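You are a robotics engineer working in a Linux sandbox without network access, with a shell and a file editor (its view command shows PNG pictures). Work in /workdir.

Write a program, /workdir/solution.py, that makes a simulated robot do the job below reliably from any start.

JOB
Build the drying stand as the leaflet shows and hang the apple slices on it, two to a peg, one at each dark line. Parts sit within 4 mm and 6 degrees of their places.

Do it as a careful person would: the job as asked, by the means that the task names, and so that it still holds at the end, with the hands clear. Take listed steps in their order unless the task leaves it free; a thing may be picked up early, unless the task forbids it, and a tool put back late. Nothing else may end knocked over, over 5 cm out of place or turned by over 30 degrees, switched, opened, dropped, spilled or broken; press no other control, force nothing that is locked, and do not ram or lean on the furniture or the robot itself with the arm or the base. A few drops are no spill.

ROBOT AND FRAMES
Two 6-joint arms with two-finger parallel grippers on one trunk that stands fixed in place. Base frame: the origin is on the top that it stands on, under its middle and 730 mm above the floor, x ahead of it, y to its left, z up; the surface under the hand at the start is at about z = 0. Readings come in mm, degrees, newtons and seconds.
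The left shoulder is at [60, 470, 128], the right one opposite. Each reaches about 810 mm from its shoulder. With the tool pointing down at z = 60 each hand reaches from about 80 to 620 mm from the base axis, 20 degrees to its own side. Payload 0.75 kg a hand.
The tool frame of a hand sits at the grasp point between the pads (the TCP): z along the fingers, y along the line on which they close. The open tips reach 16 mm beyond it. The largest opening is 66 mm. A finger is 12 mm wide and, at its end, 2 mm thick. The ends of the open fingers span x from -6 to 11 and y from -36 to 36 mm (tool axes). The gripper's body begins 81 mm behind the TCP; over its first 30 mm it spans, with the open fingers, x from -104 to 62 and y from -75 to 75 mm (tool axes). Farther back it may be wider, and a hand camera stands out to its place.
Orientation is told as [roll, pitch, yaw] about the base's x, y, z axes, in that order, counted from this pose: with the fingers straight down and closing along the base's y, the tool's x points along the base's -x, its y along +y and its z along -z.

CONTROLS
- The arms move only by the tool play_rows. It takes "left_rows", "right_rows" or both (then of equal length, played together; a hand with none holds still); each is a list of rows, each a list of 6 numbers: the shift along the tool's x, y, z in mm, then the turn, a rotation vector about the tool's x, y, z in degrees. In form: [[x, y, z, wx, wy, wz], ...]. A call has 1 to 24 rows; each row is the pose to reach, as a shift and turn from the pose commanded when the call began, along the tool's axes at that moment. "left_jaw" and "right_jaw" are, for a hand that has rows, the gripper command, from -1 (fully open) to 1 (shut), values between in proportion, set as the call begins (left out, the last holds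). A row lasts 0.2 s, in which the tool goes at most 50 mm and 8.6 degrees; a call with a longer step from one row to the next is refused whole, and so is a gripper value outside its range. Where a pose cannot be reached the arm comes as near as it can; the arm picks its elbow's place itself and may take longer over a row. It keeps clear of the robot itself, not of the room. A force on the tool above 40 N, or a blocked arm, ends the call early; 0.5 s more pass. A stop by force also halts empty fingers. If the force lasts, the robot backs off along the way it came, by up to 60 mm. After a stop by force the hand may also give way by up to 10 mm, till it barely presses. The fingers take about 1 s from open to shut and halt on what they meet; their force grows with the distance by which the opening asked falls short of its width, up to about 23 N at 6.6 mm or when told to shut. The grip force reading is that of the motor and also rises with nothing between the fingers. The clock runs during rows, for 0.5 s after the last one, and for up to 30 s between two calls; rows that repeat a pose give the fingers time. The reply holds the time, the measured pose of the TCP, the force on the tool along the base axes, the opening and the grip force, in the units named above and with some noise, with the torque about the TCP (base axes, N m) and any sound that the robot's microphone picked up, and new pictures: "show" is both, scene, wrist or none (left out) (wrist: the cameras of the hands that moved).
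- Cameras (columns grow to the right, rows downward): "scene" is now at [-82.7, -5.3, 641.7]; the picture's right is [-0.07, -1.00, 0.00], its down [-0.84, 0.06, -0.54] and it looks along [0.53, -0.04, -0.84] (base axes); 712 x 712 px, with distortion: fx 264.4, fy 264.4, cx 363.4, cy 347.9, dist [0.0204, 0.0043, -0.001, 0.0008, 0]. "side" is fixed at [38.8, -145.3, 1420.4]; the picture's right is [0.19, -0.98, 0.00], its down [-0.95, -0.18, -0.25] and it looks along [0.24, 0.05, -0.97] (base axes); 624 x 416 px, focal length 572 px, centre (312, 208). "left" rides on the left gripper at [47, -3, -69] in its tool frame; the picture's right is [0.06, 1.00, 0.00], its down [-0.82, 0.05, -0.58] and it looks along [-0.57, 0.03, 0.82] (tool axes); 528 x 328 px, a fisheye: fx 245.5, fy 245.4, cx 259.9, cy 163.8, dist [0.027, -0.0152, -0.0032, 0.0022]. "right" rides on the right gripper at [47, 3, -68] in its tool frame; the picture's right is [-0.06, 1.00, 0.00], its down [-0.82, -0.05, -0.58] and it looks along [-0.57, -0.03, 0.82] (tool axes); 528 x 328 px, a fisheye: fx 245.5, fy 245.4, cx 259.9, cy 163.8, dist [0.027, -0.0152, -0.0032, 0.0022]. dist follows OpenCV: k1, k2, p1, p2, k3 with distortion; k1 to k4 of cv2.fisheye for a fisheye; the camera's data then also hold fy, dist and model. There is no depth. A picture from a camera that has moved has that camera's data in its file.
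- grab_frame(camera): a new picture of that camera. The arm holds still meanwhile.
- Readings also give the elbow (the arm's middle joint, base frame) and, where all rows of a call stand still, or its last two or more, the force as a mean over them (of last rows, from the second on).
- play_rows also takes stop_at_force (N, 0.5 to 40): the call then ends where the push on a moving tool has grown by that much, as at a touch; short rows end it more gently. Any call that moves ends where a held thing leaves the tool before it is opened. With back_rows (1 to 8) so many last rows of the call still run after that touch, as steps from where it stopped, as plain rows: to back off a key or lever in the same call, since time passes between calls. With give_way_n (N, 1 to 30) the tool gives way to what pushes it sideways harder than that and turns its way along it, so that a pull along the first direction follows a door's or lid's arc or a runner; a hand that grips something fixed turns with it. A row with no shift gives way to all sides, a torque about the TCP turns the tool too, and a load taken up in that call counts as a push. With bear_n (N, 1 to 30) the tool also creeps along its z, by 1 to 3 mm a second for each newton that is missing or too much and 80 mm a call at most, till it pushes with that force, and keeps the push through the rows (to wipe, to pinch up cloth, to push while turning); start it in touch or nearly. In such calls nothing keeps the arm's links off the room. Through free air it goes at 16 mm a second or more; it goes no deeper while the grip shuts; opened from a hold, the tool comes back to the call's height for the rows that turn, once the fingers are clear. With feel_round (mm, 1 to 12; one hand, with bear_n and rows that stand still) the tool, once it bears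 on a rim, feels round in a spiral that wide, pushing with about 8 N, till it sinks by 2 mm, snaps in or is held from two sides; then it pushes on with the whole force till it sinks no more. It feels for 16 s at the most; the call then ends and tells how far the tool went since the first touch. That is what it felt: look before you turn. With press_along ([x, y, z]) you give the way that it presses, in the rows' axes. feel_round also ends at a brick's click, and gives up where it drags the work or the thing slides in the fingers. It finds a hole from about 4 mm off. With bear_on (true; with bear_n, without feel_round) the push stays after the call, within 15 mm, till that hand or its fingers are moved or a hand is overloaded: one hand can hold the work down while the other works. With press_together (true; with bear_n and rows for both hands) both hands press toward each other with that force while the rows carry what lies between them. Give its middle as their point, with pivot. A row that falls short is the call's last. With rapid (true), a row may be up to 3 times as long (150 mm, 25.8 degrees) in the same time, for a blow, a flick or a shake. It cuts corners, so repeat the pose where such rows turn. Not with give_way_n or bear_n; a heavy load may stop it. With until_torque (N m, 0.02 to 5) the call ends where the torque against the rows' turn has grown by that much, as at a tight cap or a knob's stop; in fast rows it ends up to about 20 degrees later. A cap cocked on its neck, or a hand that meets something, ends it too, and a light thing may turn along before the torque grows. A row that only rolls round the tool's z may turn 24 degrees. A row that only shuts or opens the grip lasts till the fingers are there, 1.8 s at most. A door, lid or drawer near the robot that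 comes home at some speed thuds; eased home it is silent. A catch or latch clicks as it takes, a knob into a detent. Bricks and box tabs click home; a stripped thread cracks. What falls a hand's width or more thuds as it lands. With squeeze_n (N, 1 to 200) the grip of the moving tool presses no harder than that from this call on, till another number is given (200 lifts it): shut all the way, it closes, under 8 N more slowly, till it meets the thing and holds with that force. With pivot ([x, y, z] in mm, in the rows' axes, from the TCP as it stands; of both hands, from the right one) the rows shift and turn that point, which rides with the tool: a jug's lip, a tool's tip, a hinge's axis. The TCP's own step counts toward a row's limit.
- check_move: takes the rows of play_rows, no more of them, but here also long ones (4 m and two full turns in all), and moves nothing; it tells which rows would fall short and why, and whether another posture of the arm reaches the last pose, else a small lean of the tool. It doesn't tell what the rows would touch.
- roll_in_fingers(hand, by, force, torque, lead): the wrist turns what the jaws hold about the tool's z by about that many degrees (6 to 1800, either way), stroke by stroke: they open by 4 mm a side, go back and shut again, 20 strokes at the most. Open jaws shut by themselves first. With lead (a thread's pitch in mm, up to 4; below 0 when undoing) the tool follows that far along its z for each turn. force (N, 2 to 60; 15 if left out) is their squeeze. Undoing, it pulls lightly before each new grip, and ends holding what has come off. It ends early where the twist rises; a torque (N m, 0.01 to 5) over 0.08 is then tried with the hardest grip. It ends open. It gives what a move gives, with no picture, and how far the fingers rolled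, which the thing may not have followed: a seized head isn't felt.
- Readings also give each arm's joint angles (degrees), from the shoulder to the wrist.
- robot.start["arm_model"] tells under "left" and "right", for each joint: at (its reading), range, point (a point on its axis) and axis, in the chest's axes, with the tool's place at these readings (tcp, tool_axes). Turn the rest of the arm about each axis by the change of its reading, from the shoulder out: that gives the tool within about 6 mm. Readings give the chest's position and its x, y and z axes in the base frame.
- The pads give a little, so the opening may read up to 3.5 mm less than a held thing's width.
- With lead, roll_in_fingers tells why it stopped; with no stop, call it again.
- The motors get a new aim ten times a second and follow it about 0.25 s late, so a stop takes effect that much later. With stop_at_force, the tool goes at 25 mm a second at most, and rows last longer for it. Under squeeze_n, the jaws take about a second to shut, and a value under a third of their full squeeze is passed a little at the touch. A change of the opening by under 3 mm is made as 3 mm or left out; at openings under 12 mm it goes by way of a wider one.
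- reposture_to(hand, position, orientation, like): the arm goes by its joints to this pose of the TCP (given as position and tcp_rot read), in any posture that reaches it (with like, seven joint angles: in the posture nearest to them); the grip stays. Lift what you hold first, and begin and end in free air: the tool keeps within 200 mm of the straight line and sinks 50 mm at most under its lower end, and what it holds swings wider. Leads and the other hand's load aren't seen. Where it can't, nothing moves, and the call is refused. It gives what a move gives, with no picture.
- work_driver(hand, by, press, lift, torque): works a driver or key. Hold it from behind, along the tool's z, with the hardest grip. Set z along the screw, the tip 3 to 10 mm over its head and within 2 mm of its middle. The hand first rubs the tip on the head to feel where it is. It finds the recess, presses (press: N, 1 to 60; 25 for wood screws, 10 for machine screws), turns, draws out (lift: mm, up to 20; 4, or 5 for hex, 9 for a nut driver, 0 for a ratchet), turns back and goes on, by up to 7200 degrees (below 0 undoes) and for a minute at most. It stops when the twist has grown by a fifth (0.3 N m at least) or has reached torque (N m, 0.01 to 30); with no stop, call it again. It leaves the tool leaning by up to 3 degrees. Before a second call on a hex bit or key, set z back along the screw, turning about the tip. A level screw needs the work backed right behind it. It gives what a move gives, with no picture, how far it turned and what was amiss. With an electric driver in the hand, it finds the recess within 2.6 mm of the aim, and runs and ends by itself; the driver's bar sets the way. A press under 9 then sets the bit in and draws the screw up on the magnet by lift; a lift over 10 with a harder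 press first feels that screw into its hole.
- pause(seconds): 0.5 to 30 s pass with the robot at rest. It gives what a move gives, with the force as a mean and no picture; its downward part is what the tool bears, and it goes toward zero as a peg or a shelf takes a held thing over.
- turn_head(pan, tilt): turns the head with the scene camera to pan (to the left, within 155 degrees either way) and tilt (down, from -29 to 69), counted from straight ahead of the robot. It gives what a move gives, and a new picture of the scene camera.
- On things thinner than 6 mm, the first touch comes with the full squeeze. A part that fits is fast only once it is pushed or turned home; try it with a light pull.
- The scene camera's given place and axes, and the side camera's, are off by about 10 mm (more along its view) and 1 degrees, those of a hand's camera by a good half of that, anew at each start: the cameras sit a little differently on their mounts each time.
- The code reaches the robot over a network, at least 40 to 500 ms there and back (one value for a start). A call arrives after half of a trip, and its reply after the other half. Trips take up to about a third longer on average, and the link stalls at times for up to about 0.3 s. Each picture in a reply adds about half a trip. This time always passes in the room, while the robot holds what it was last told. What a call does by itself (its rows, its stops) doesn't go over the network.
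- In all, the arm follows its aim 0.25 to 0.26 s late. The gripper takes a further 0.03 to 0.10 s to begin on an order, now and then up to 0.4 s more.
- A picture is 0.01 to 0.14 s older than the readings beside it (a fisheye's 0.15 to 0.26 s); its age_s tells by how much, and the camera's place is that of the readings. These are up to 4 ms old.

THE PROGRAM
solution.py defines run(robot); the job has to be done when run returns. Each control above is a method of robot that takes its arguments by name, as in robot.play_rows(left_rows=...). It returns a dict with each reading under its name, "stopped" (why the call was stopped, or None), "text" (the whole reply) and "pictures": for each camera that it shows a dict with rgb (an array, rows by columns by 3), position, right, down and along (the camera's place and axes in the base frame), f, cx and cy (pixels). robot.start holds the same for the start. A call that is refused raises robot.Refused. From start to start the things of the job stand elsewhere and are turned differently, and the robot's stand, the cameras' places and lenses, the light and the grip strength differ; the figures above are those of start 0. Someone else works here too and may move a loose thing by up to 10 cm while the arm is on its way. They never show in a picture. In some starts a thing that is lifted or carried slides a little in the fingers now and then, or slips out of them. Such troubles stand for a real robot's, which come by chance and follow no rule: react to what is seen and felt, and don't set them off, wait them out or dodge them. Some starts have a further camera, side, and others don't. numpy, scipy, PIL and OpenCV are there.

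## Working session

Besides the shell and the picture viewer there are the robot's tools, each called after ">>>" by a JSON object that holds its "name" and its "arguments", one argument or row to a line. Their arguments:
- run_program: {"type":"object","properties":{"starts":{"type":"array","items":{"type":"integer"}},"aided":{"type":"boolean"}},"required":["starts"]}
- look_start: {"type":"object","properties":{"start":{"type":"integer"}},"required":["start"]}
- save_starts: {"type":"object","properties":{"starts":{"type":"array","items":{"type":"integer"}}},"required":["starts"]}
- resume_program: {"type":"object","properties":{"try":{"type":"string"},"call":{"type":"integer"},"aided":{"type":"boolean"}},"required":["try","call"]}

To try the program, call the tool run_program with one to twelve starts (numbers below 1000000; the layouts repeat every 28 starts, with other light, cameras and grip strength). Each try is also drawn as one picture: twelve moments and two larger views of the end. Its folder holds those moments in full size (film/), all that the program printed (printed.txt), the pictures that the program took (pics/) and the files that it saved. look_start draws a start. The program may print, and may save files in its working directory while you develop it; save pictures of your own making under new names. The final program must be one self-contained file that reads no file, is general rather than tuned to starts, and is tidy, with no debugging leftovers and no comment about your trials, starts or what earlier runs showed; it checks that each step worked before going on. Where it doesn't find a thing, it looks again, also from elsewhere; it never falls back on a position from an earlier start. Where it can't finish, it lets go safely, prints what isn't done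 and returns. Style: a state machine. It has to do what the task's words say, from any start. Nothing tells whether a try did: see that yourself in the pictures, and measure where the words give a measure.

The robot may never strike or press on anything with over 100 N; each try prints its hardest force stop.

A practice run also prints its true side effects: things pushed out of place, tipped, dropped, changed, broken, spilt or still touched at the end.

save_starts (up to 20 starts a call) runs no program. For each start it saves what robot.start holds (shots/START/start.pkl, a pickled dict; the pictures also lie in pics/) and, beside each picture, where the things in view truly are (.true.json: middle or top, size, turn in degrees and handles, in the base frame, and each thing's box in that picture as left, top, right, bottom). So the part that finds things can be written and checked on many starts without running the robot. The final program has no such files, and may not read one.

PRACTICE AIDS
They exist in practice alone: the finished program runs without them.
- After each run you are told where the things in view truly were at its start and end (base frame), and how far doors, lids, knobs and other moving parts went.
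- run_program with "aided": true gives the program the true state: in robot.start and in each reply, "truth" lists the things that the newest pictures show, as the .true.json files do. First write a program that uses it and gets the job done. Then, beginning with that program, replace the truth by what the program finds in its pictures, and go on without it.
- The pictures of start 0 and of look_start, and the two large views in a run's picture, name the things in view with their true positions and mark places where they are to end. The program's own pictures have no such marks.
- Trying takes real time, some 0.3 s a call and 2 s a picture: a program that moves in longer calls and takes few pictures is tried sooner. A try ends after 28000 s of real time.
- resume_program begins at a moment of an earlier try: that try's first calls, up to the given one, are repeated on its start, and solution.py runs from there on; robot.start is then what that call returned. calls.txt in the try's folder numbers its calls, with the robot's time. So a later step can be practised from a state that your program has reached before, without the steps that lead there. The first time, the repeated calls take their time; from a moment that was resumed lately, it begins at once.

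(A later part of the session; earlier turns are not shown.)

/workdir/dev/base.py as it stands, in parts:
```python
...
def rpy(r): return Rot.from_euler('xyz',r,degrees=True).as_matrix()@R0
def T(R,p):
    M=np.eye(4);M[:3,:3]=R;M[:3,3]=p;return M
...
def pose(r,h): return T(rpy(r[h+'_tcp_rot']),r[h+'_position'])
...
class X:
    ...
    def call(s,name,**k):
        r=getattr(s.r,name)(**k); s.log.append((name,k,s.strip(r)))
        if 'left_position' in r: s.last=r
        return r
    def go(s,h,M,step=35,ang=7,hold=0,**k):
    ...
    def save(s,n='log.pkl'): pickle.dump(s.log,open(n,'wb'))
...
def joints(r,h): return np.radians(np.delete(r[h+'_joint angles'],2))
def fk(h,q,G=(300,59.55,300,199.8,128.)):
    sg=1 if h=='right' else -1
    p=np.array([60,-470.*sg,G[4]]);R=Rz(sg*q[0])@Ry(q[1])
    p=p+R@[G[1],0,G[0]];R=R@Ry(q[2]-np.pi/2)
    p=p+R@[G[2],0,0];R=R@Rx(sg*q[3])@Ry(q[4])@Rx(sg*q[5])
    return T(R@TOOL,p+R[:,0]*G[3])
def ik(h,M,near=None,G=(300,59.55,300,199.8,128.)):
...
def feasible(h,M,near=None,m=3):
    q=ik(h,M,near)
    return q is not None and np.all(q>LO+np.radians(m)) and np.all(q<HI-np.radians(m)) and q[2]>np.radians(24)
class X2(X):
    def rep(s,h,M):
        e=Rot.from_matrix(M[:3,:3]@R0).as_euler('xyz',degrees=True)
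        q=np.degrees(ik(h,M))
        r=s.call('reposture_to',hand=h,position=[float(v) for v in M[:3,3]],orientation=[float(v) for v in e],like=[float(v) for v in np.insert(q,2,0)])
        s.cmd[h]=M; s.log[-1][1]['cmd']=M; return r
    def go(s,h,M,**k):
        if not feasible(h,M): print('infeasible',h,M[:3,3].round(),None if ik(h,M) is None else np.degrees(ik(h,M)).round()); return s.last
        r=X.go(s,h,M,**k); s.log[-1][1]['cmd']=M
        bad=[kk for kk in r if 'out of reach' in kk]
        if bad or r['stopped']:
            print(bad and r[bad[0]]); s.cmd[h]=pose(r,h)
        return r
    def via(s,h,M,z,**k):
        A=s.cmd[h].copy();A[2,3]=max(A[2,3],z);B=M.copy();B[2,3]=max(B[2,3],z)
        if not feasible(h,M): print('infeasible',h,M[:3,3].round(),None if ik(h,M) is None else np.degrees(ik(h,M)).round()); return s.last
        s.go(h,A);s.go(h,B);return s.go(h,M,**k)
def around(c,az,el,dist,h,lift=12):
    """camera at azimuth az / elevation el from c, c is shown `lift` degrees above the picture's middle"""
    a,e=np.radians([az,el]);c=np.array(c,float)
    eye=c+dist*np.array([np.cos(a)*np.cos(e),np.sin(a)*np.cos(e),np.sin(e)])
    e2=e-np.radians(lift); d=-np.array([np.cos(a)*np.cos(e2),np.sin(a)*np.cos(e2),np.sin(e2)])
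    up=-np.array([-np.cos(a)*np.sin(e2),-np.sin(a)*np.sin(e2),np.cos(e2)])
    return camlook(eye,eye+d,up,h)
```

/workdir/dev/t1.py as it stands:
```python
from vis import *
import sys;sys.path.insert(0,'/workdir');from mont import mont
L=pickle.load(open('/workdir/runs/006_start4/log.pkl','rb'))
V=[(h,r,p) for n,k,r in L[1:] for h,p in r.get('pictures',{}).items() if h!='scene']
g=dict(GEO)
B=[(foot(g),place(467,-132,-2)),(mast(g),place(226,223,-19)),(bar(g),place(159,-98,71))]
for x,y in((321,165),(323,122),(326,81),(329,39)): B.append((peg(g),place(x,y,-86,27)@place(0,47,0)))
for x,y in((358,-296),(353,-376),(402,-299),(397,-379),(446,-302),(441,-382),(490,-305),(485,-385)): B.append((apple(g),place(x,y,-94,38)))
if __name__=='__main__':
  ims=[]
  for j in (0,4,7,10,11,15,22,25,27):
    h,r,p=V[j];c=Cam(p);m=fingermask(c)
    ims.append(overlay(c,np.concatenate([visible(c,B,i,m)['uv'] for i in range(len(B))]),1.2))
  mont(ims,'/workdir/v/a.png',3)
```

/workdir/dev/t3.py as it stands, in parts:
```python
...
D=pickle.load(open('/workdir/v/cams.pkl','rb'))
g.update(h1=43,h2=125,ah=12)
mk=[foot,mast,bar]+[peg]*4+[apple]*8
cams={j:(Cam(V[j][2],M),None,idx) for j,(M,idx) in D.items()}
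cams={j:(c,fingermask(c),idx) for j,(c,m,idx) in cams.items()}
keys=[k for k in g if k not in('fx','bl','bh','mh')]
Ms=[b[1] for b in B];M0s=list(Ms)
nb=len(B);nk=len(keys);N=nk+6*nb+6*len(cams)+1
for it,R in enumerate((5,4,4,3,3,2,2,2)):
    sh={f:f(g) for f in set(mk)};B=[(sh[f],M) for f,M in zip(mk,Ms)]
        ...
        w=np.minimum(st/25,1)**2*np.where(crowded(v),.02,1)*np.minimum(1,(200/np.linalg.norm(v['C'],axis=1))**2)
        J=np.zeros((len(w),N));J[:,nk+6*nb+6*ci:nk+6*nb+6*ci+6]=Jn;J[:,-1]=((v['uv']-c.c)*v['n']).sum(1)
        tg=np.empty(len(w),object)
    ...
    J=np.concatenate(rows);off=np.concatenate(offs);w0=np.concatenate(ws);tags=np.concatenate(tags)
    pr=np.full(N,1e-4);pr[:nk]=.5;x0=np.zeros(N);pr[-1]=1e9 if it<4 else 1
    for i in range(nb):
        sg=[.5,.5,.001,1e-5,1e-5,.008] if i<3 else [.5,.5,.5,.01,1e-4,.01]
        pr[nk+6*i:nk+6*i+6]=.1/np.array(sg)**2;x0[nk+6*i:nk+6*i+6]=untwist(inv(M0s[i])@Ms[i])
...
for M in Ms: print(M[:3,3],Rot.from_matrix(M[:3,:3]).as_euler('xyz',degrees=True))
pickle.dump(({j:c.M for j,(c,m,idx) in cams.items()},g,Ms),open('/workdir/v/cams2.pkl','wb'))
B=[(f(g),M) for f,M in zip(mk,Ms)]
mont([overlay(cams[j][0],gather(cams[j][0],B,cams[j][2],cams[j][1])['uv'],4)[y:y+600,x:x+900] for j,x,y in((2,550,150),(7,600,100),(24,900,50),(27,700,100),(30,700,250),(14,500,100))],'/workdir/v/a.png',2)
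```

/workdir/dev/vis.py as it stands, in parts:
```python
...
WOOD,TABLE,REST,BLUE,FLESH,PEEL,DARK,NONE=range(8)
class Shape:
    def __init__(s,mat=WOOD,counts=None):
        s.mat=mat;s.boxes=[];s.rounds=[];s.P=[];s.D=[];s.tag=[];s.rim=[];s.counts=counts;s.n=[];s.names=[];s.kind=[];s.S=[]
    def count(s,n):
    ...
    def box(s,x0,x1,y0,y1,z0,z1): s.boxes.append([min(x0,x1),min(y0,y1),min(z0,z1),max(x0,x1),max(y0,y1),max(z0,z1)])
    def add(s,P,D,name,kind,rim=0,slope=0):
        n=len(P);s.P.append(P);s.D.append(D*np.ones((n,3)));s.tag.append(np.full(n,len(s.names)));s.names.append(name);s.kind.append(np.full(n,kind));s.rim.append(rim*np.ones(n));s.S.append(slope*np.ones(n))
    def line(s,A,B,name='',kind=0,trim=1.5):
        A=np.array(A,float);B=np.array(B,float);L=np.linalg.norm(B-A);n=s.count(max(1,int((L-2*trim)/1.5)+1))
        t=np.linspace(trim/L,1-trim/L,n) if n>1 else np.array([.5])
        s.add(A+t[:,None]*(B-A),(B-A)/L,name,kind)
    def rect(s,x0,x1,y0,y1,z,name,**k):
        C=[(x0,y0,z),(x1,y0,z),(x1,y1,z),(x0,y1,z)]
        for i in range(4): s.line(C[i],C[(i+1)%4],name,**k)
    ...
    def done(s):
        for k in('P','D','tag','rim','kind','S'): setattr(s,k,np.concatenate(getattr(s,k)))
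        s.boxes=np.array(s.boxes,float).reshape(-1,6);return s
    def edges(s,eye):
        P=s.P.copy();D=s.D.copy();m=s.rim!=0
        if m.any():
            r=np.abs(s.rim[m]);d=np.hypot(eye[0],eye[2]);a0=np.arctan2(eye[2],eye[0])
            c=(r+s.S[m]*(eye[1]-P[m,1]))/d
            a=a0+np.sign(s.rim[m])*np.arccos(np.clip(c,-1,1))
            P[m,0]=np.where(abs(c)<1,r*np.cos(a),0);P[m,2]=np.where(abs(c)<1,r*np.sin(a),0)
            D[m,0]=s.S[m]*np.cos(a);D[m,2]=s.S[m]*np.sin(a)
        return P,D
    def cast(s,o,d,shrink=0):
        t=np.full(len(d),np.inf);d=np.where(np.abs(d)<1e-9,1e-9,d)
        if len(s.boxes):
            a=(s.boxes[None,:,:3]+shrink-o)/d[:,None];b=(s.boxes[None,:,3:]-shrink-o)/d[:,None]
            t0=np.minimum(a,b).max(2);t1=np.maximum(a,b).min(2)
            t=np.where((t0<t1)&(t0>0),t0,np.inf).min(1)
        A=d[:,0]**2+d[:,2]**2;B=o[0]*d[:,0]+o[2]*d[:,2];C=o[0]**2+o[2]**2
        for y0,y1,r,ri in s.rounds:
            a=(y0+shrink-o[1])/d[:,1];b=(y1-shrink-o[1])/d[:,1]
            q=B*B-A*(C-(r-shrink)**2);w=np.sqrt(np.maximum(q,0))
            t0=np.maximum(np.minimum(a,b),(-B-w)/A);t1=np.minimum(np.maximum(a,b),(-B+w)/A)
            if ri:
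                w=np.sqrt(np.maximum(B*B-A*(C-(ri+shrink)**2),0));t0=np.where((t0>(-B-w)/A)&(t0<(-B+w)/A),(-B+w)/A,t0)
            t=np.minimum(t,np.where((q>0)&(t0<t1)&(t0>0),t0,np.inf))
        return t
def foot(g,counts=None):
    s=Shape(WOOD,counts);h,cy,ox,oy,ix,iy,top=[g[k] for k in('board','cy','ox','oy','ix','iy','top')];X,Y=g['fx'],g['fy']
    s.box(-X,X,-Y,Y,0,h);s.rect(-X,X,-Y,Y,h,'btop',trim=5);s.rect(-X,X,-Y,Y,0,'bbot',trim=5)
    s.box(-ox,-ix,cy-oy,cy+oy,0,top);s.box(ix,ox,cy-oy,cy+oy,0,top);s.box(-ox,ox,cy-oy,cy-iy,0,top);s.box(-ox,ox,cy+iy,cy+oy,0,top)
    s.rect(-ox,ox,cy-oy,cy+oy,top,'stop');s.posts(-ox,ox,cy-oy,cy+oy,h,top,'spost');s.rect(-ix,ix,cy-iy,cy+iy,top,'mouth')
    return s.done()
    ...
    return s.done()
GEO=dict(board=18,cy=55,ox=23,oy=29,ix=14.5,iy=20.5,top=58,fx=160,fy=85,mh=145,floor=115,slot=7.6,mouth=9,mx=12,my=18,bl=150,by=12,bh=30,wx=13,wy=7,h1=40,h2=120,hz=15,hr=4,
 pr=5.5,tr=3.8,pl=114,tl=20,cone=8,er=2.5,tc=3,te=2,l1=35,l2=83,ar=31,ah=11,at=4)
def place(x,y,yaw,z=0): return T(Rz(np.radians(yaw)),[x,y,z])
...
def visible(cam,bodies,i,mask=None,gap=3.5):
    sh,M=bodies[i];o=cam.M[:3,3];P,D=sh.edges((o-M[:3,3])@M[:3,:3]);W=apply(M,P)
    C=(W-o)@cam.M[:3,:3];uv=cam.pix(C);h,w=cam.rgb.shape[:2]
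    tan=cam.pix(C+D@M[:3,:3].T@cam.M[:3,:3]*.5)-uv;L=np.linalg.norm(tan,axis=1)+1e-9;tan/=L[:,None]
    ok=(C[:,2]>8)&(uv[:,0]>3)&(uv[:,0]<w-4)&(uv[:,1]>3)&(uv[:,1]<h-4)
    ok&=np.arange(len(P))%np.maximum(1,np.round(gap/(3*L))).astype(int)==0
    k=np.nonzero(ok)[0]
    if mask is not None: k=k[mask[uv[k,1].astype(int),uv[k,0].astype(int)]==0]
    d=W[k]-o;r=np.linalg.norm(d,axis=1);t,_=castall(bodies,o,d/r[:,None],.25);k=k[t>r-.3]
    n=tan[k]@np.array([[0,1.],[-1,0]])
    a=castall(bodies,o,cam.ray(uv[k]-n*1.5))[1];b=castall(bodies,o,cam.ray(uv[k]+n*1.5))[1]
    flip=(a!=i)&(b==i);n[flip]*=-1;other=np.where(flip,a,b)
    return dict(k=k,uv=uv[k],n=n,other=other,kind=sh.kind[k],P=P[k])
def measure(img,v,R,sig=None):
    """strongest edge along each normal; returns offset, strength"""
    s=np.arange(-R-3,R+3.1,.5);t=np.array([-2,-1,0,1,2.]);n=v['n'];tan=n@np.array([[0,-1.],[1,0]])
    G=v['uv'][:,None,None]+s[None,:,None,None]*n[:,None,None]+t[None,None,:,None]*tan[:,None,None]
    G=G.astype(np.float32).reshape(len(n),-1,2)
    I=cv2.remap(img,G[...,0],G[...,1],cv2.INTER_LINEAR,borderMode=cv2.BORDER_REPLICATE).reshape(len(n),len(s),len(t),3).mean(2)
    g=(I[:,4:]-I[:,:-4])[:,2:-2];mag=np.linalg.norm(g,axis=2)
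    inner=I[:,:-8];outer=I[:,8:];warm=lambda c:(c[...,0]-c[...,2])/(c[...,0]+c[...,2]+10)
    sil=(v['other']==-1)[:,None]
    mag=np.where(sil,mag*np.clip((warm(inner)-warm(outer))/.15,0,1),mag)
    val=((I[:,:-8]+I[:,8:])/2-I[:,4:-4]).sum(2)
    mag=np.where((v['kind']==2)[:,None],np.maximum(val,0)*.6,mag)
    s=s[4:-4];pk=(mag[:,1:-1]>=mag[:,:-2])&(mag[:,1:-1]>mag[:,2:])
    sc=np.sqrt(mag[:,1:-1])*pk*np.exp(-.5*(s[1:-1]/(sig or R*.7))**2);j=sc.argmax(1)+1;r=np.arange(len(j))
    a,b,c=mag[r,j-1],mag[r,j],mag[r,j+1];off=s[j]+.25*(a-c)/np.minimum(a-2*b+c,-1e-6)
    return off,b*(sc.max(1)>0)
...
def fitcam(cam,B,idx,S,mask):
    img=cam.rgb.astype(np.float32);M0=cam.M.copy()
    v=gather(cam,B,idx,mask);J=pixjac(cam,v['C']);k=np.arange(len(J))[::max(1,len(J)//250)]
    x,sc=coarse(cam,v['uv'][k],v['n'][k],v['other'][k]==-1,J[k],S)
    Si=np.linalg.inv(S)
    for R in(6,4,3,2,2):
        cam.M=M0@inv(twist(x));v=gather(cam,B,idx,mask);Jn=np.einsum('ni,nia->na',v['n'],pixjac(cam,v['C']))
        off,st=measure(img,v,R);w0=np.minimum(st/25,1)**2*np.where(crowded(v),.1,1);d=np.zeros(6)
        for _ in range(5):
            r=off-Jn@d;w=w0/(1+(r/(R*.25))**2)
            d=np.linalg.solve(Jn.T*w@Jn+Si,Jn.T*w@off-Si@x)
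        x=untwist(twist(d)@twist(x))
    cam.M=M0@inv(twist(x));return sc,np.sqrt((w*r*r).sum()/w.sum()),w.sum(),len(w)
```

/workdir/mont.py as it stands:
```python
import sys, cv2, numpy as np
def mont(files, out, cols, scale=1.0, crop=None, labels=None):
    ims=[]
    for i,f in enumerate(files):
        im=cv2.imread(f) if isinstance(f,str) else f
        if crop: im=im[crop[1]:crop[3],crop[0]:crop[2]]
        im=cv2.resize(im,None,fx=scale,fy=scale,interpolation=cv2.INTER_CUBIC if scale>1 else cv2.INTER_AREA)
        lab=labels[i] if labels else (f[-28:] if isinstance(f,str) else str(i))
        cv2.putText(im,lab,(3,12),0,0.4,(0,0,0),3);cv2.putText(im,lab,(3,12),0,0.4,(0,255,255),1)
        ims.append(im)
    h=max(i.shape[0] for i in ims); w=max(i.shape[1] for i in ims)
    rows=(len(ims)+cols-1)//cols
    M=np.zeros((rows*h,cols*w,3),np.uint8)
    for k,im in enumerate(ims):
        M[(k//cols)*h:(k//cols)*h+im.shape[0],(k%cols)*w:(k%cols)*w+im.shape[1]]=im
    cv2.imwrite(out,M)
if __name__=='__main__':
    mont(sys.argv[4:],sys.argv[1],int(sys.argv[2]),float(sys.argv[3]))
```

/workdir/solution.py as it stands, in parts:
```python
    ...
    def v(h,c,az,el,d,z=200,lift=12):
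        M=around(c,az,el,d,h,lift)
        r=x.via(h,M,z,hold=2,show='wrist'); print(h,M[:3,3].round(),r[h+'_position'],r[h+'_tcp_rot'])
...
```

View /workdir/v/a.png

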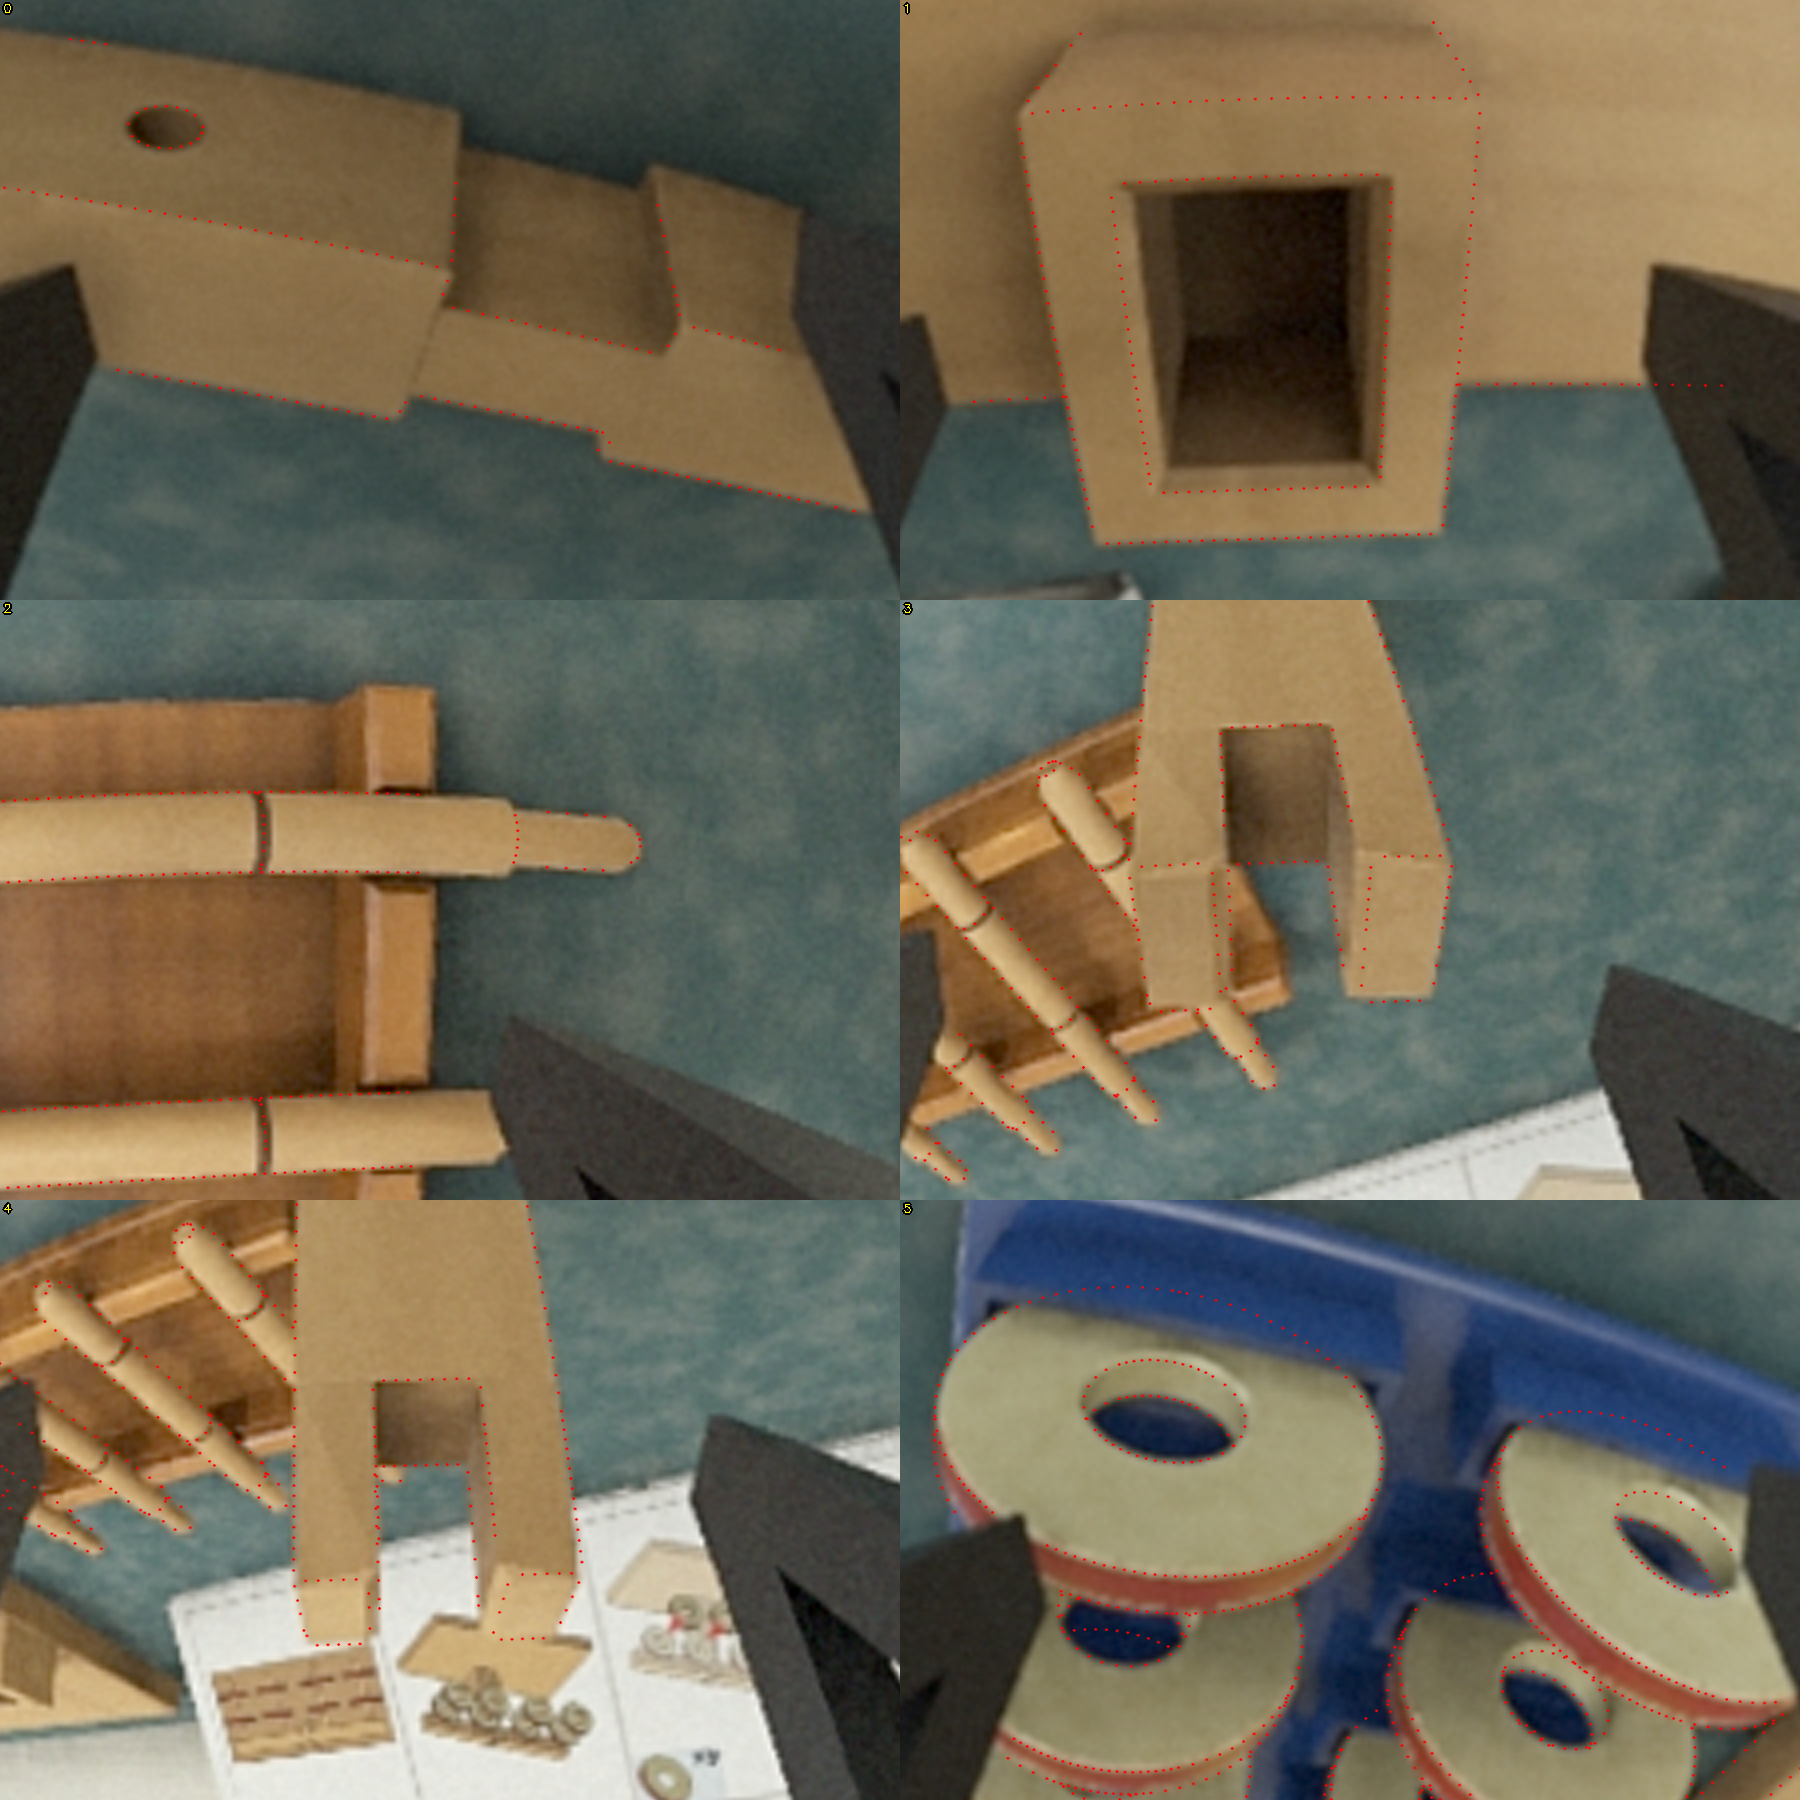

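```bash
cd /workdir; python3 - <<'E'
import re
s=open('dev/vis.py').read()
s=s.replace("""s.kind=[];s.S=[]""","""s.kind=[];s.S=[];s.O=[]""")
s=s.replace("""    def add(s,P,D,name,kind,rim=0,slope=0):
""","""    def add(s,P,D,name,kind,rim=0,slope=0,out=0):
        s.O.append(out*np.ones((len(P),3)))
""")
s=s.replace("""def line(s,A,B,name='',kind=0,trim=1.5):""","""def line(s,A,B,name='',kind=0,trim=1.5,r=0,out=0):""")
s=s.replace("""s.add(A+t[:,None]*(B-A),(B-A)/L,name,kind)""","""s.add(A+t[:,None]*(B-A),(B-A)/L,name,kind,r,0,np.array(out))
    def soft(s,x0,x1,y0,y1,z0,z1,r,name):
        lo=np.array([x0,y0,z0])+r;hi=np.array([x1,y1,z1])-r;e=r*.3
        s.box(x0+e,x1-e,y0+e,y1-e,z0+e,z1-e)
        for a in range(3):
            b,c=(a+1)%3,(a+2)%3
            for i in(-1,1):
                for j in(-1,1):
                    A=lo.copy();A[b]=(hi if i>0 else lo)[b];A[c]=(hi if j>0 else lo)[c];B=A.copy();B[a]=hi[a];o=np.zeros(3);o[b]=i;o[c]=j
                    s.line(A,B,name,r=r,out=o)""")
s=s.replace("'kind','S')","'kind','S','O')")
a=s.index("    def edges(s,eye):");b=s.index("    def cast(s")
s=s[:a]+"""    def edges(s,eye):
        P=s.P.copy();D=s.D.copy();m=s.rim!=0;ok=np.ones(len(P),bool)
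        if m.any():
            r=np.abs(s.rim[m]);e=eye-P[m];h=(e*D[m]).sum(1);e-=h[:,None]*D[m];d=np.linalg.norm(e,axis=1);e/=d[:,None]
            u=np.cross(D[m],e);O=s.O[m];u*=np.where(O.any(1),np.sign((u*O).sum(1)),np.sign(s.rim[m]))[:,None]
            c=(r+s.S[m]*h)/d;n=e*c[:,None]+u*np.sqrt(np.maximum(1-c*c,0))[:,None]
            ok[m]=(abs(c)<1)&((n*O).min(1)>=0);P[m]+=r[:,None]*n;D[m]+=s.S[m][:,None]*n
        s.ok=ok
        return P,D
"""+s[b:]
s=s.replace("ok=(C[:,2]>8)&","ok=sh.ok&(C[:,2]>8)&")
s=s.replace("s.box(-X,X,-Y,Y,0,h);s.rect(-X,X,-Y,Y,h,'btop',trim=5);s.rect(-X,X,-Y,Y,0,'bbot',trim=5)","s.soft(-X,X,-Y,Y,0,h,g['fr'],'board')")
s=s.replace("off=s[j]+.25*(a-c)/np.minimum(a-2*b+c,-1e-6)","off=s[j]+np.clip(.25*(a-c)/np.minimum(a-2*b+c,-1e-6),-.3,.3)")
s=s.replace("GEO=dict(","""def rest(g,counts=None):
    s=Shape(REST,counts);s.soft(-g['rx'],g['rx'],-g['ry'],g['ry'],0,g['rz'],2,'plate')
    for k in(-1,1):
        y0,y1=sorted((k*g['r0'],k*g['r1']));s.box(-g['rl'],g['rl'],y0,y1,0,21)
        for x0,x1 in((-g['rl'],-63-g['rg']),(-63+g['rg'],-21-g['rg']),(-21+g['rg'],21-g['rg']),(21+g['rg'],63-g['rg']),(63+g['rg'],g['rl'])):
            s.soft(x0,x1,y0,y1,16,28,1,'tooth')
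    return s.done()
def rack(g,counts=None):
    s=Shape(BLUE,counts);s.soft(-g['kx'],g['kx'],-g['ky'],g['ky'],0,g['kz'],1.5,'plate')
    for x in(-40,40):
        for y in(-66,-22,22,66): s.box(x-g['kw'],x+g['kw'],y-g['kt'],y+g['kt'],0,24);s.rect(x-g['kw'],x+g['kw'],y-g['kt'],y+g['kt'],24,'slot')
    return s.done()
GEO=dict(fr=2.5,rx=85,ry=50,rz=8,r0=33,r1=43,rl=85,rg=7,kx=80,ky=85,kz=7,kw=35,kt=9,""")
s=s.replace("sil=(v['other']==-1)[:,None]","sil=v['sil'][:,None]").replace("other=other,kind","other=other,sil=(other==-1)&(sh.mat!=BLUE),kind").replace("v['other'][k]==-1","v['sil'][k]")
open('dev/vis.py','w').write(s)
s=open('dev/t3.py').read()
s=s.replace("g.update(h1=43,h2=125,ah=12)","g.update(pickle.load(open('/workdir/v/cams2.pkl','rb'))[1]);g.update(fy=85);B+=[(rest(g),place(315,101,-86)),(rack(g),place(422,-341,-94))];D={j:(M,idx+([15] if 3 in idx else [])+([16] if 7 in idx else [])) for j,(M,idx) in D.items()}")
s=s.replace("[apple]*8","[apple]*8+[rest,rack]").replace("('fx','bl','bh','mh')","('fx','fy','bl','bh')")
s=s.replace("6*len(cams)+1","6*len(cams)+8").replace("J[:,-1]=((v['uv']-c.c)*v['n']).sum(1)","e=((v['uv']-c.c)*v['n']).sum(1);o=-8 if j<20 else -4;J[:,o]=e/100;J[:,o+1]=e*((v['uv']-c.c)**2).sum(1)/245**2/100;J[:,o+2]=v['n'][:,0];J[:,o+3]=v['n'][:,1]")
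s=s.replace("pr[-1]=1e9 if it<4 else 1","pr[-8:]=1e9 if it<7 else 1e-3").replace("d[-1])","d[-8:])").replace("if i<3 else [.5,.5,.5,.01,1e-4,.01]","if i<3 or i>14 else [.5,.5,.02,.001 if i<7 else .01,1e-4,.01]")
s=s.replace("Ms=[b[1] for b in B];","Ms=[b[1] for b in B]\nfor i in range(3,7): Ms[i]=Ms[i]@place(0,-2,0)\n").replace("open('/workdir/v/cams2.pkl','wb')","open('/workdir/v/cams3.pkl','wb')")
s=s.replace("((2,550,150),(7,600,100),(24,900,50),(27,700,100),(30,700,250),(14,500,100))","((25,500,100),(22,300,50),(30,700,250),(16,600,200))")
open('dev/t3.py','w').write(s)
E
cd dev; time python3 t3.py
```

```text
0 0.612987888198103 focal [ 0. -0. -0.  0. -0. -0. -0.  0.]
1 0.4953275214836927 focal [-0.  0. -0. -0.  0.  0. -0. -0.]
2 0.48232861508195557 focal [-0.  0. -0. -0. -0.  0. -0.  0.]
3 0.3958438701590805 focal [ 0.  0. -0.  0. -0. -0. -0.  0.]
4 0.38940094321586705 focal [ 0.  0. -0.  0. -0. -0. -0.  0.]
5 0.30367626755085575 focal [ 0.  0. -0.  0. -0. -0. -0.  0.]
6 0.2975739906905218 focal [ 0.  0. -0.  0. -0. -0. -0.  0.]
7 0.2937110252399221 focal [ 0.07  0.13 -0.27  0.59  0.06 -0.1  -1.15  0.01]
{'fr': 8.96, 'rx': 85.13, 'ry': 49.45, 'rz': 7.68, 'r0': 34.41, 'r1': 44.46, 'rl': 84.81, 'rg': 7.31, 'kx': 81.21, 'ky': 86.11, 'kz': 6.94, 'kw': 32.5, 'kt': 7.91, 'board': 26.32, 'cy': 54.46, 'ox': 22.39, 'oy': 28.42, 'ix': 11.96, 'iy': 18.56, 'top': 58.2, 'fx': 160.0, 'fy': 85.0, 'mh': 145.05, 'floor': 115.18, 'slot': 7.4, 'mouth': 8.74, 'mx': 11.77, 'my': 18.19, 'bl': 150.0, 'by': 12.02, 'bh': 30.0, 'wx': 12.58, 'wy': 7.09, 'h1': 44.95, 'h2': 125.05, 'hz': 15.44, 'hr': 4.09, 'pr': 5.52, 'tr': 4.08, 'pl': 112.34, 'tl': 22.35, 'cone': 5.14, 'er': 2.95, 'tc': 1.81, 'te': 1.95, 'l1': 36.17, 'l2': 82.26, 'ar': 31.76, 'ah': 11.5, 'at': 3.4}
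apple in 499 0.34 0.02 0.49 | apple in sil 476 0.29 0.14 0.41 | apple out 1061 0.62 0.03 0.24 | apple out sil 1696 0.49 -0.02 0.32 | apple rim sil 94 0.50 -0.06 0.36 | bar end 39 0.64 0.02 0.12 | bar end sil 76 0.55 0.07 0.18 | bar hole 278 0.46 0.01 0.24 | bar hole sil 23 0.01 -0.39 0.74 | bar long 569 0.71 0.00 0.15 | bar long sil 991 0.69 -0.00 0.14 | bar post 121 0.42 0.06 0.26 | bar post sil 160 0.46 -0.12 0.29 | bar step 14 0.72 0.16 0.33 | bar step sil 11 0.46 0.06 0.19 | bar waist 46 0.59 0.14 0.25 | bar waist sil 47 0.61 0.15 0.29 | foot board 2 0.12 0.25 0.26 | foot board sil 1496 0.43 -0.00 0.22 | foot mouth 339 0.43 0.00 0.45 | foot mouth sil 16 0.00 -1.24 1.39 | foot spost 154 0.23 -0.07 0.40 | foot spost sil 54 0.23 -0.12 0.53 | foot stop 389 0.28 -0.01 0.31 | foot stop sil 213 0.51 0.09 0.30 | mast bot sil 22 0.66 -0.06 0.32 | mast floor 25 0.85 -0.04 0.24 | mast floor sil 24 0.87 0.03 0.18 | mast post 24 0.76 0.04 0.32 | mast post sil 374 0.81 0.02 0.25 | mast slot 68 0.80 -0.06 0.22 | mast slot sil 93 0.70 0.08 0.28 | mast top 121 0.48 0.25 0.47 | mast top sil 142 0.49 -0.12 0.52 | peg body sil 2278 0.66 0.00 0.22 | peg cone sil 116 0.56 0.00 0.27 | peg end 24 0.16 -0.10 0.33 | peg end sil 150 0.36 -0.00 0.26 | peg line 309 0.74 0.01 0.17 | peg line sil 109 0.31 0.03 0.61 | peg shoulder 92 0.36 0.00 0.22 | peg shoulder sil 72 0.41 0.01 0.27 | peg tcone sil 17 0.65 -0.01 0.14 | peg tenon sil 248 0.59 -0.00 0.22 | peg tip 1 0.01 -0.46 0.46 | peg tip sil 76 0.63 -0.02 0.22 | rack plate sil 320 0.34 -0.00 0.39 | rack slot 711 0.36 0.01 0.46 | rack slot sil 109 0.18 0.11 0.57 | rest plate sil 468 0.47 -0.00 0.29 | rest tooth 667 0.16 0.15 0.79 | rest tooth sil 409 0.53 0.00 0.33 | 
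[ 465.91 -131.55    0.  ] [ 0.    0.   -2.47]
[226.13 223.97   0.  ] [ -0.     0.   -19.06]
[157.58 -96.62  -0.  ] [-0.   -0.   70.96]
[365.96 168.25  27.03] [ -0.18  -0.   -86.66]
[368.47 124.53  27.01] [ -0.12  -0.   -86.7 ]
[370.84  84.08  27.  ] [ -0.07  -0.   -86.66]
[373.3   41.94  27.01] [ -0.09  -0.   -86.72]
[ 357.88 -295.26   37.97] [  0.92   0.   -94.13]
[ 352.06 -376.74   38.  ] [  0.93  -0.   -93.98]
[ 402.19 -298.61   38.  ] [  0.29   0.   -94.5 ]
[ 396.95 -379.9    38.01] [  0.97  -0.   -93.97]
[ 447.06 -301.7    38.  ] [ -1.92   0.02 -93.04]
[ 441.21 -382.95   38.01] [ -2.67  -0.   -93.96]
[ 491.42 -305.17   37.99] [ -1.78   0.01 -93.36]
[ 485.92 -385.97   38.01] [ -2.02   0.   -93.84]
[314.08 101.24  -0.  ] [  0.   -0.  -86.7]
[ 422.02 -340.99    0.  ] [ -0.    -0.   -93.94]
real	0m19.653s
user	0m21.615s
sys	0m0.382s
```

View /workdir/v/a.png

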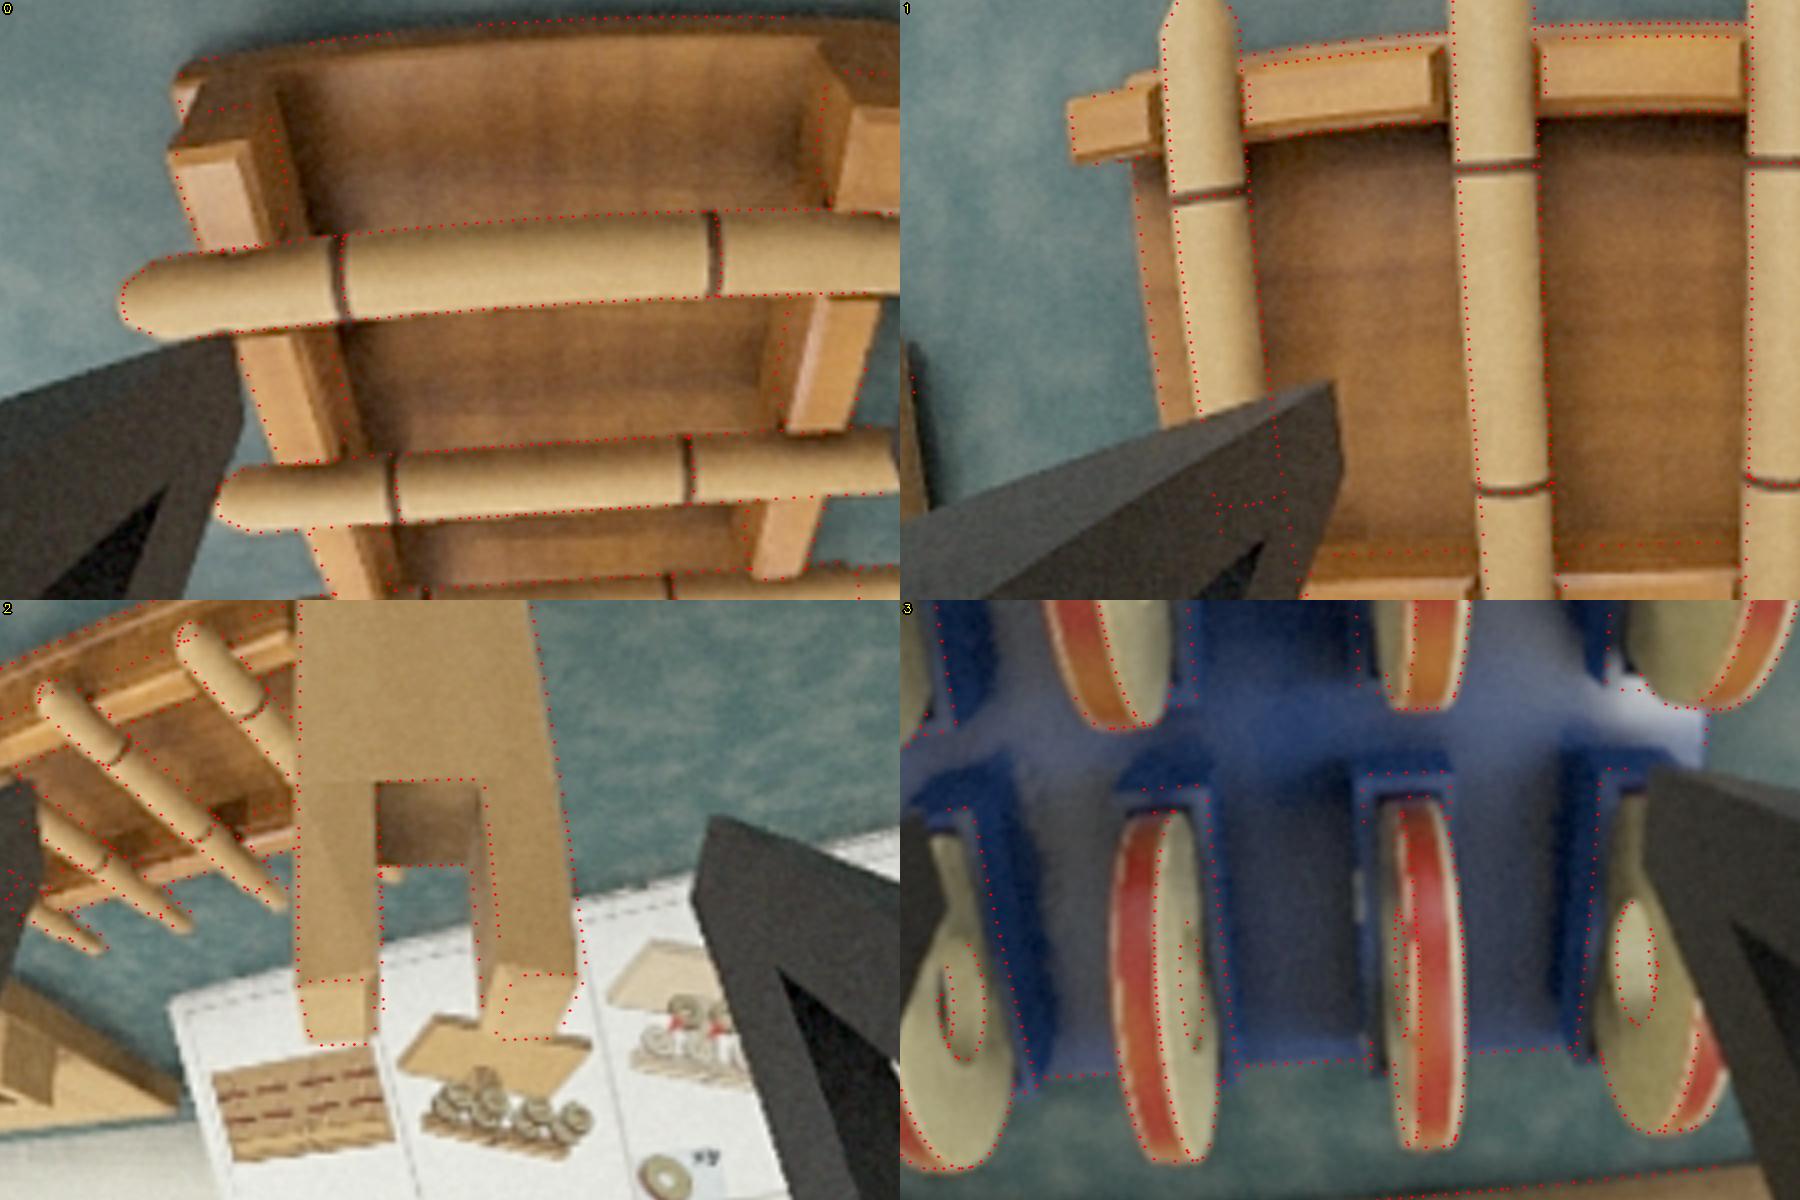

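```bash
cd /workdir; cat > solution.py <<'E'
import sys,os
sys.path.insert(0,'/workdir/dev')
from base import *
def run(robot):
    x=X2(robot)
    x.rep('left',T(rpy([0,0,0]),[330,420,260]))
    x.rep('right',T(rpy([0,0,0]),[330,-420,260]))
    def v(h,c,az,el,d,z=200,lift=12):
        M=around(c,az,el,d,h,lift)
        if feasible(h,M): r=x.via(h,M,z,hold=3,show='wrist')
        else: print('skip',c,az,el)
    h='right'
    m=np.array([129,-4,140])
    v(h,m,220,35,125,220,5);v(h,m,265,40,125,190,5);v(h,m,310,30,125,190,5);v(h,m,310,12,135,170,0);v(h,m,265,10,135,150,0)
    v(h,[230,-335,10],230,30,150,200);v(h,[250,-335,10],272,22,160,60,5)
    c=np.array([330,-176,30])
    rs=np.random.default_rng(1);n=0
    while n<30:
        M=around(c+rs.uniform(-40,40,3)*[1,1,0],rs.uniform(130,400),rs.uniform(35,100),rs.uniform(190,330),h,rs.uniform(5,20))
        if not feasible(h,M,m=8) or M[2,3]<110 or np.linalg.norm(M[:2,3]-m[:2])<200: continue
        q0=ik(h,x.cmd[h]);q1=ik(h,M)
        if n and np.abs(q1-q0).max()>1.3: continue
        if n==0: x.go(h,T(x.cmd[h][:3,:3],x.cmd[h][:3,3]+[0,0,120]))
        x.rep(h,M);x.go(h,M,hold=3,show='wrist');n+=1
    M=around(c,215,60,200,h);x.rep(h,M);q=ik(h,M)
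    for j in range(6):
        for sg in(1,-1):
            d=np.zeros(6);d[j]=sg*np.radians(4);x.go(h,fk(h,q+d));x.go(h,M,hold=3,show='wrist')
    for t in(.5,.5,1,2,4,8): x.call('pause',seconds=t)
    for ax in range(3):
        for sg in (1,1,1,1,1,1,-1,-1,-1,-1,-1,-1):
            M=M.copy();M[ax,3]+=sg*1.5;x.go(h,M,hold=2)
    x.save()
E
```

```text
(no output)
```

>>> {"name": "run_program", "arguments": {
  "starts": [12]
}}

```text
start 12: the program ran to its end; ended at 207 s after 151 calls; force stops 0; side effects: none; picture: runs/007_start12/film.png
truly, at the start (base frame, mm): drying stand foot middle [315.0, -176.0, 29.0], turned -88.0 degrees; forked mast middle [129.0, -4.0, 73.0], turned 40.0 degrees; cross bar middle [46.0, -124.0, 15.0], turned -164.0 degrees; drying peg middle [366.0, 171.0, 27.0], turned -96.0 degrees; cored apple slice middle [232.0, -400.0, 38.0], turned -105.0 degrees; cored apple slice middle [212.0, -477.0, 38.0], turned -105.0 degrees; drying peg middle [361.0, 127.0, 27.0], turned -96.0 degrees; cored apple slice middle [275.0, -411.0, 38.0], turned -105.0 degrees; cored apple slice middle [254.0, -488.0, 38.0], turned -105.0 degrees; drying peg middle [357.0, 87.0, 27.0], turned -96.0 degrees; cored apple slice middle [317.0, -423.0, 38.0], turned -105.0 degrees; cored apple slice middle [296.0, -500.0, 38.0], turned -105.0 degrees; drying peg middle [353.0, 45.0, 27.0], turned -96.0 degrees; cored apple slice middle [360.0, -434.0, 38.0], turned -105.0 degrees; cored apple slice middle [339.0, -511.0, 38.0], turned -105.0 degrees; peg rest middle [349.0, 108.0, 14.0], turned -96.0 degrees
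truly, at the end (base frame, mm): drying stand foot middle [315.0, -176.0, 29.0], turned -88.0 degrees; forked mast middle [129.0, -4.0, 73.0], turned 40.0 degrees; cross bar middle [46.0, -124.0, 15.0], turned -164.0 degrees; drying peg middle [366.0, 171.0, 27.0], turned -96.0 degrees; cored apple slice middle [232.0, -400.0, 38.0], turned -105.0 degrees; cored apple slice middle [212.0, -477.0, 38.0], turned -105.0 degrees; drying peg middle [361.0, 127.0, 27.0], turned -96.0 degrees; cored apple slice middle [275.0, -411.0, 38.0], turned -105.0 degrees; cored apple slice middle [254.0, -488.0, 38.0], turned -105.0 degrees; drying peg middle [357.0, 87.0, 27.0], turned -96.0 degrees; cored apple slice middle [317.0, -423.0, 38.0], turned -105.0 degrees; cored apple slice middle [296.0, -500.0, 38.0], turned -105.0 degrees; drying peg middle [353.0, 45.0, 27.0], turned -96.0 degrees; cored apple slice middle [360.0, -434.0, 38.0], turned -105.0 degrees; cored apple slice middle [339.0, -511.0, 38.0], turned -105.0 degrees; slice rack middle [286.0, -456.0, 12.0], turned -105.0 degrees
row 5 (row 5: the arm would meet the robot's body; short by 9.0 mm and 0.0 degrees)
row 1 (row 1: the arm would meet the robot's body; short by 7.0 mm and 5.0 degrees)
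row 1 (row 1: the arm would meet the robot's body; short by 11.0 mm and 7.0 degrees)
```

```bash
cd /workdir; python3 - <<'E'
import sys;sys.path.insert(0,'/workdir/dev')
from base import *
from mont import *
np.set_printoptions(precision=2,suppress=True,linewidth=200)
L=pickle.load(open('/workdir/runs/007_start12/log.pkl','rb'))
V=[(255*(p['rgb'][...,::-1]/255.)**.7).astype(np.uint8) for n,k,r in L[1:] for h,p in r.get('pictures',{}).items()]
print(len(V))
mont([V[0][60:180,190:350],V[1][60:180,190:350],V[2][60:180,190:350],V[3][80:200,190:350],V[5][50:170,190:350],V[6][90:210,190:350]],'v/a.png',3,3.6)
h='right'
for i,(n,k,r) in enumerate(L):
    if any('out of' in kk for kk in r): print(i,k['cmd'][:3,3],r[h+'_position'],r[h+'_tcp_rot'],r[h+'_joint angles'])
for n,k,r in L[-44:]:
    if 'cmd' in k: M=k['cmd']
    q=joints(r,h);qc=ik(h,M,q)
    print(r['clock'],M[:3,3],pose(r,h)[:3,3],np.degrees(ik(h,pose(r,h),q)-qc),np.array(r[h+'_mean force']))
E
```

```text
49
20 [ 197.63 -374.13   58.19] [196.4, -374.7, 66.8] [-2.9, -36.5, 54.2] [4.6, -56.5, 0.0, 169.3, 36.0, 45.5, -69.5]
22 [ 252.75 -403.72   60.  ] [196.4, -373.7, 64.4] [-1.8, -36.8, 55.1] [1.7, -54.3, 0.0, 169.4, 39.3, 46.8, -75.8]
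23 [ 252.75 -403.72   44.51] [196.4, -373.6, 64.5] [-1.8, -36.8, 55.1] [1.7, -54.3, 0.0, 169.4, 39.3, 46.8, -75.9]Traceback (most recent call last):
  File "<stdin>", line 15, in <module>
KeyError: 'right_mean force'
```

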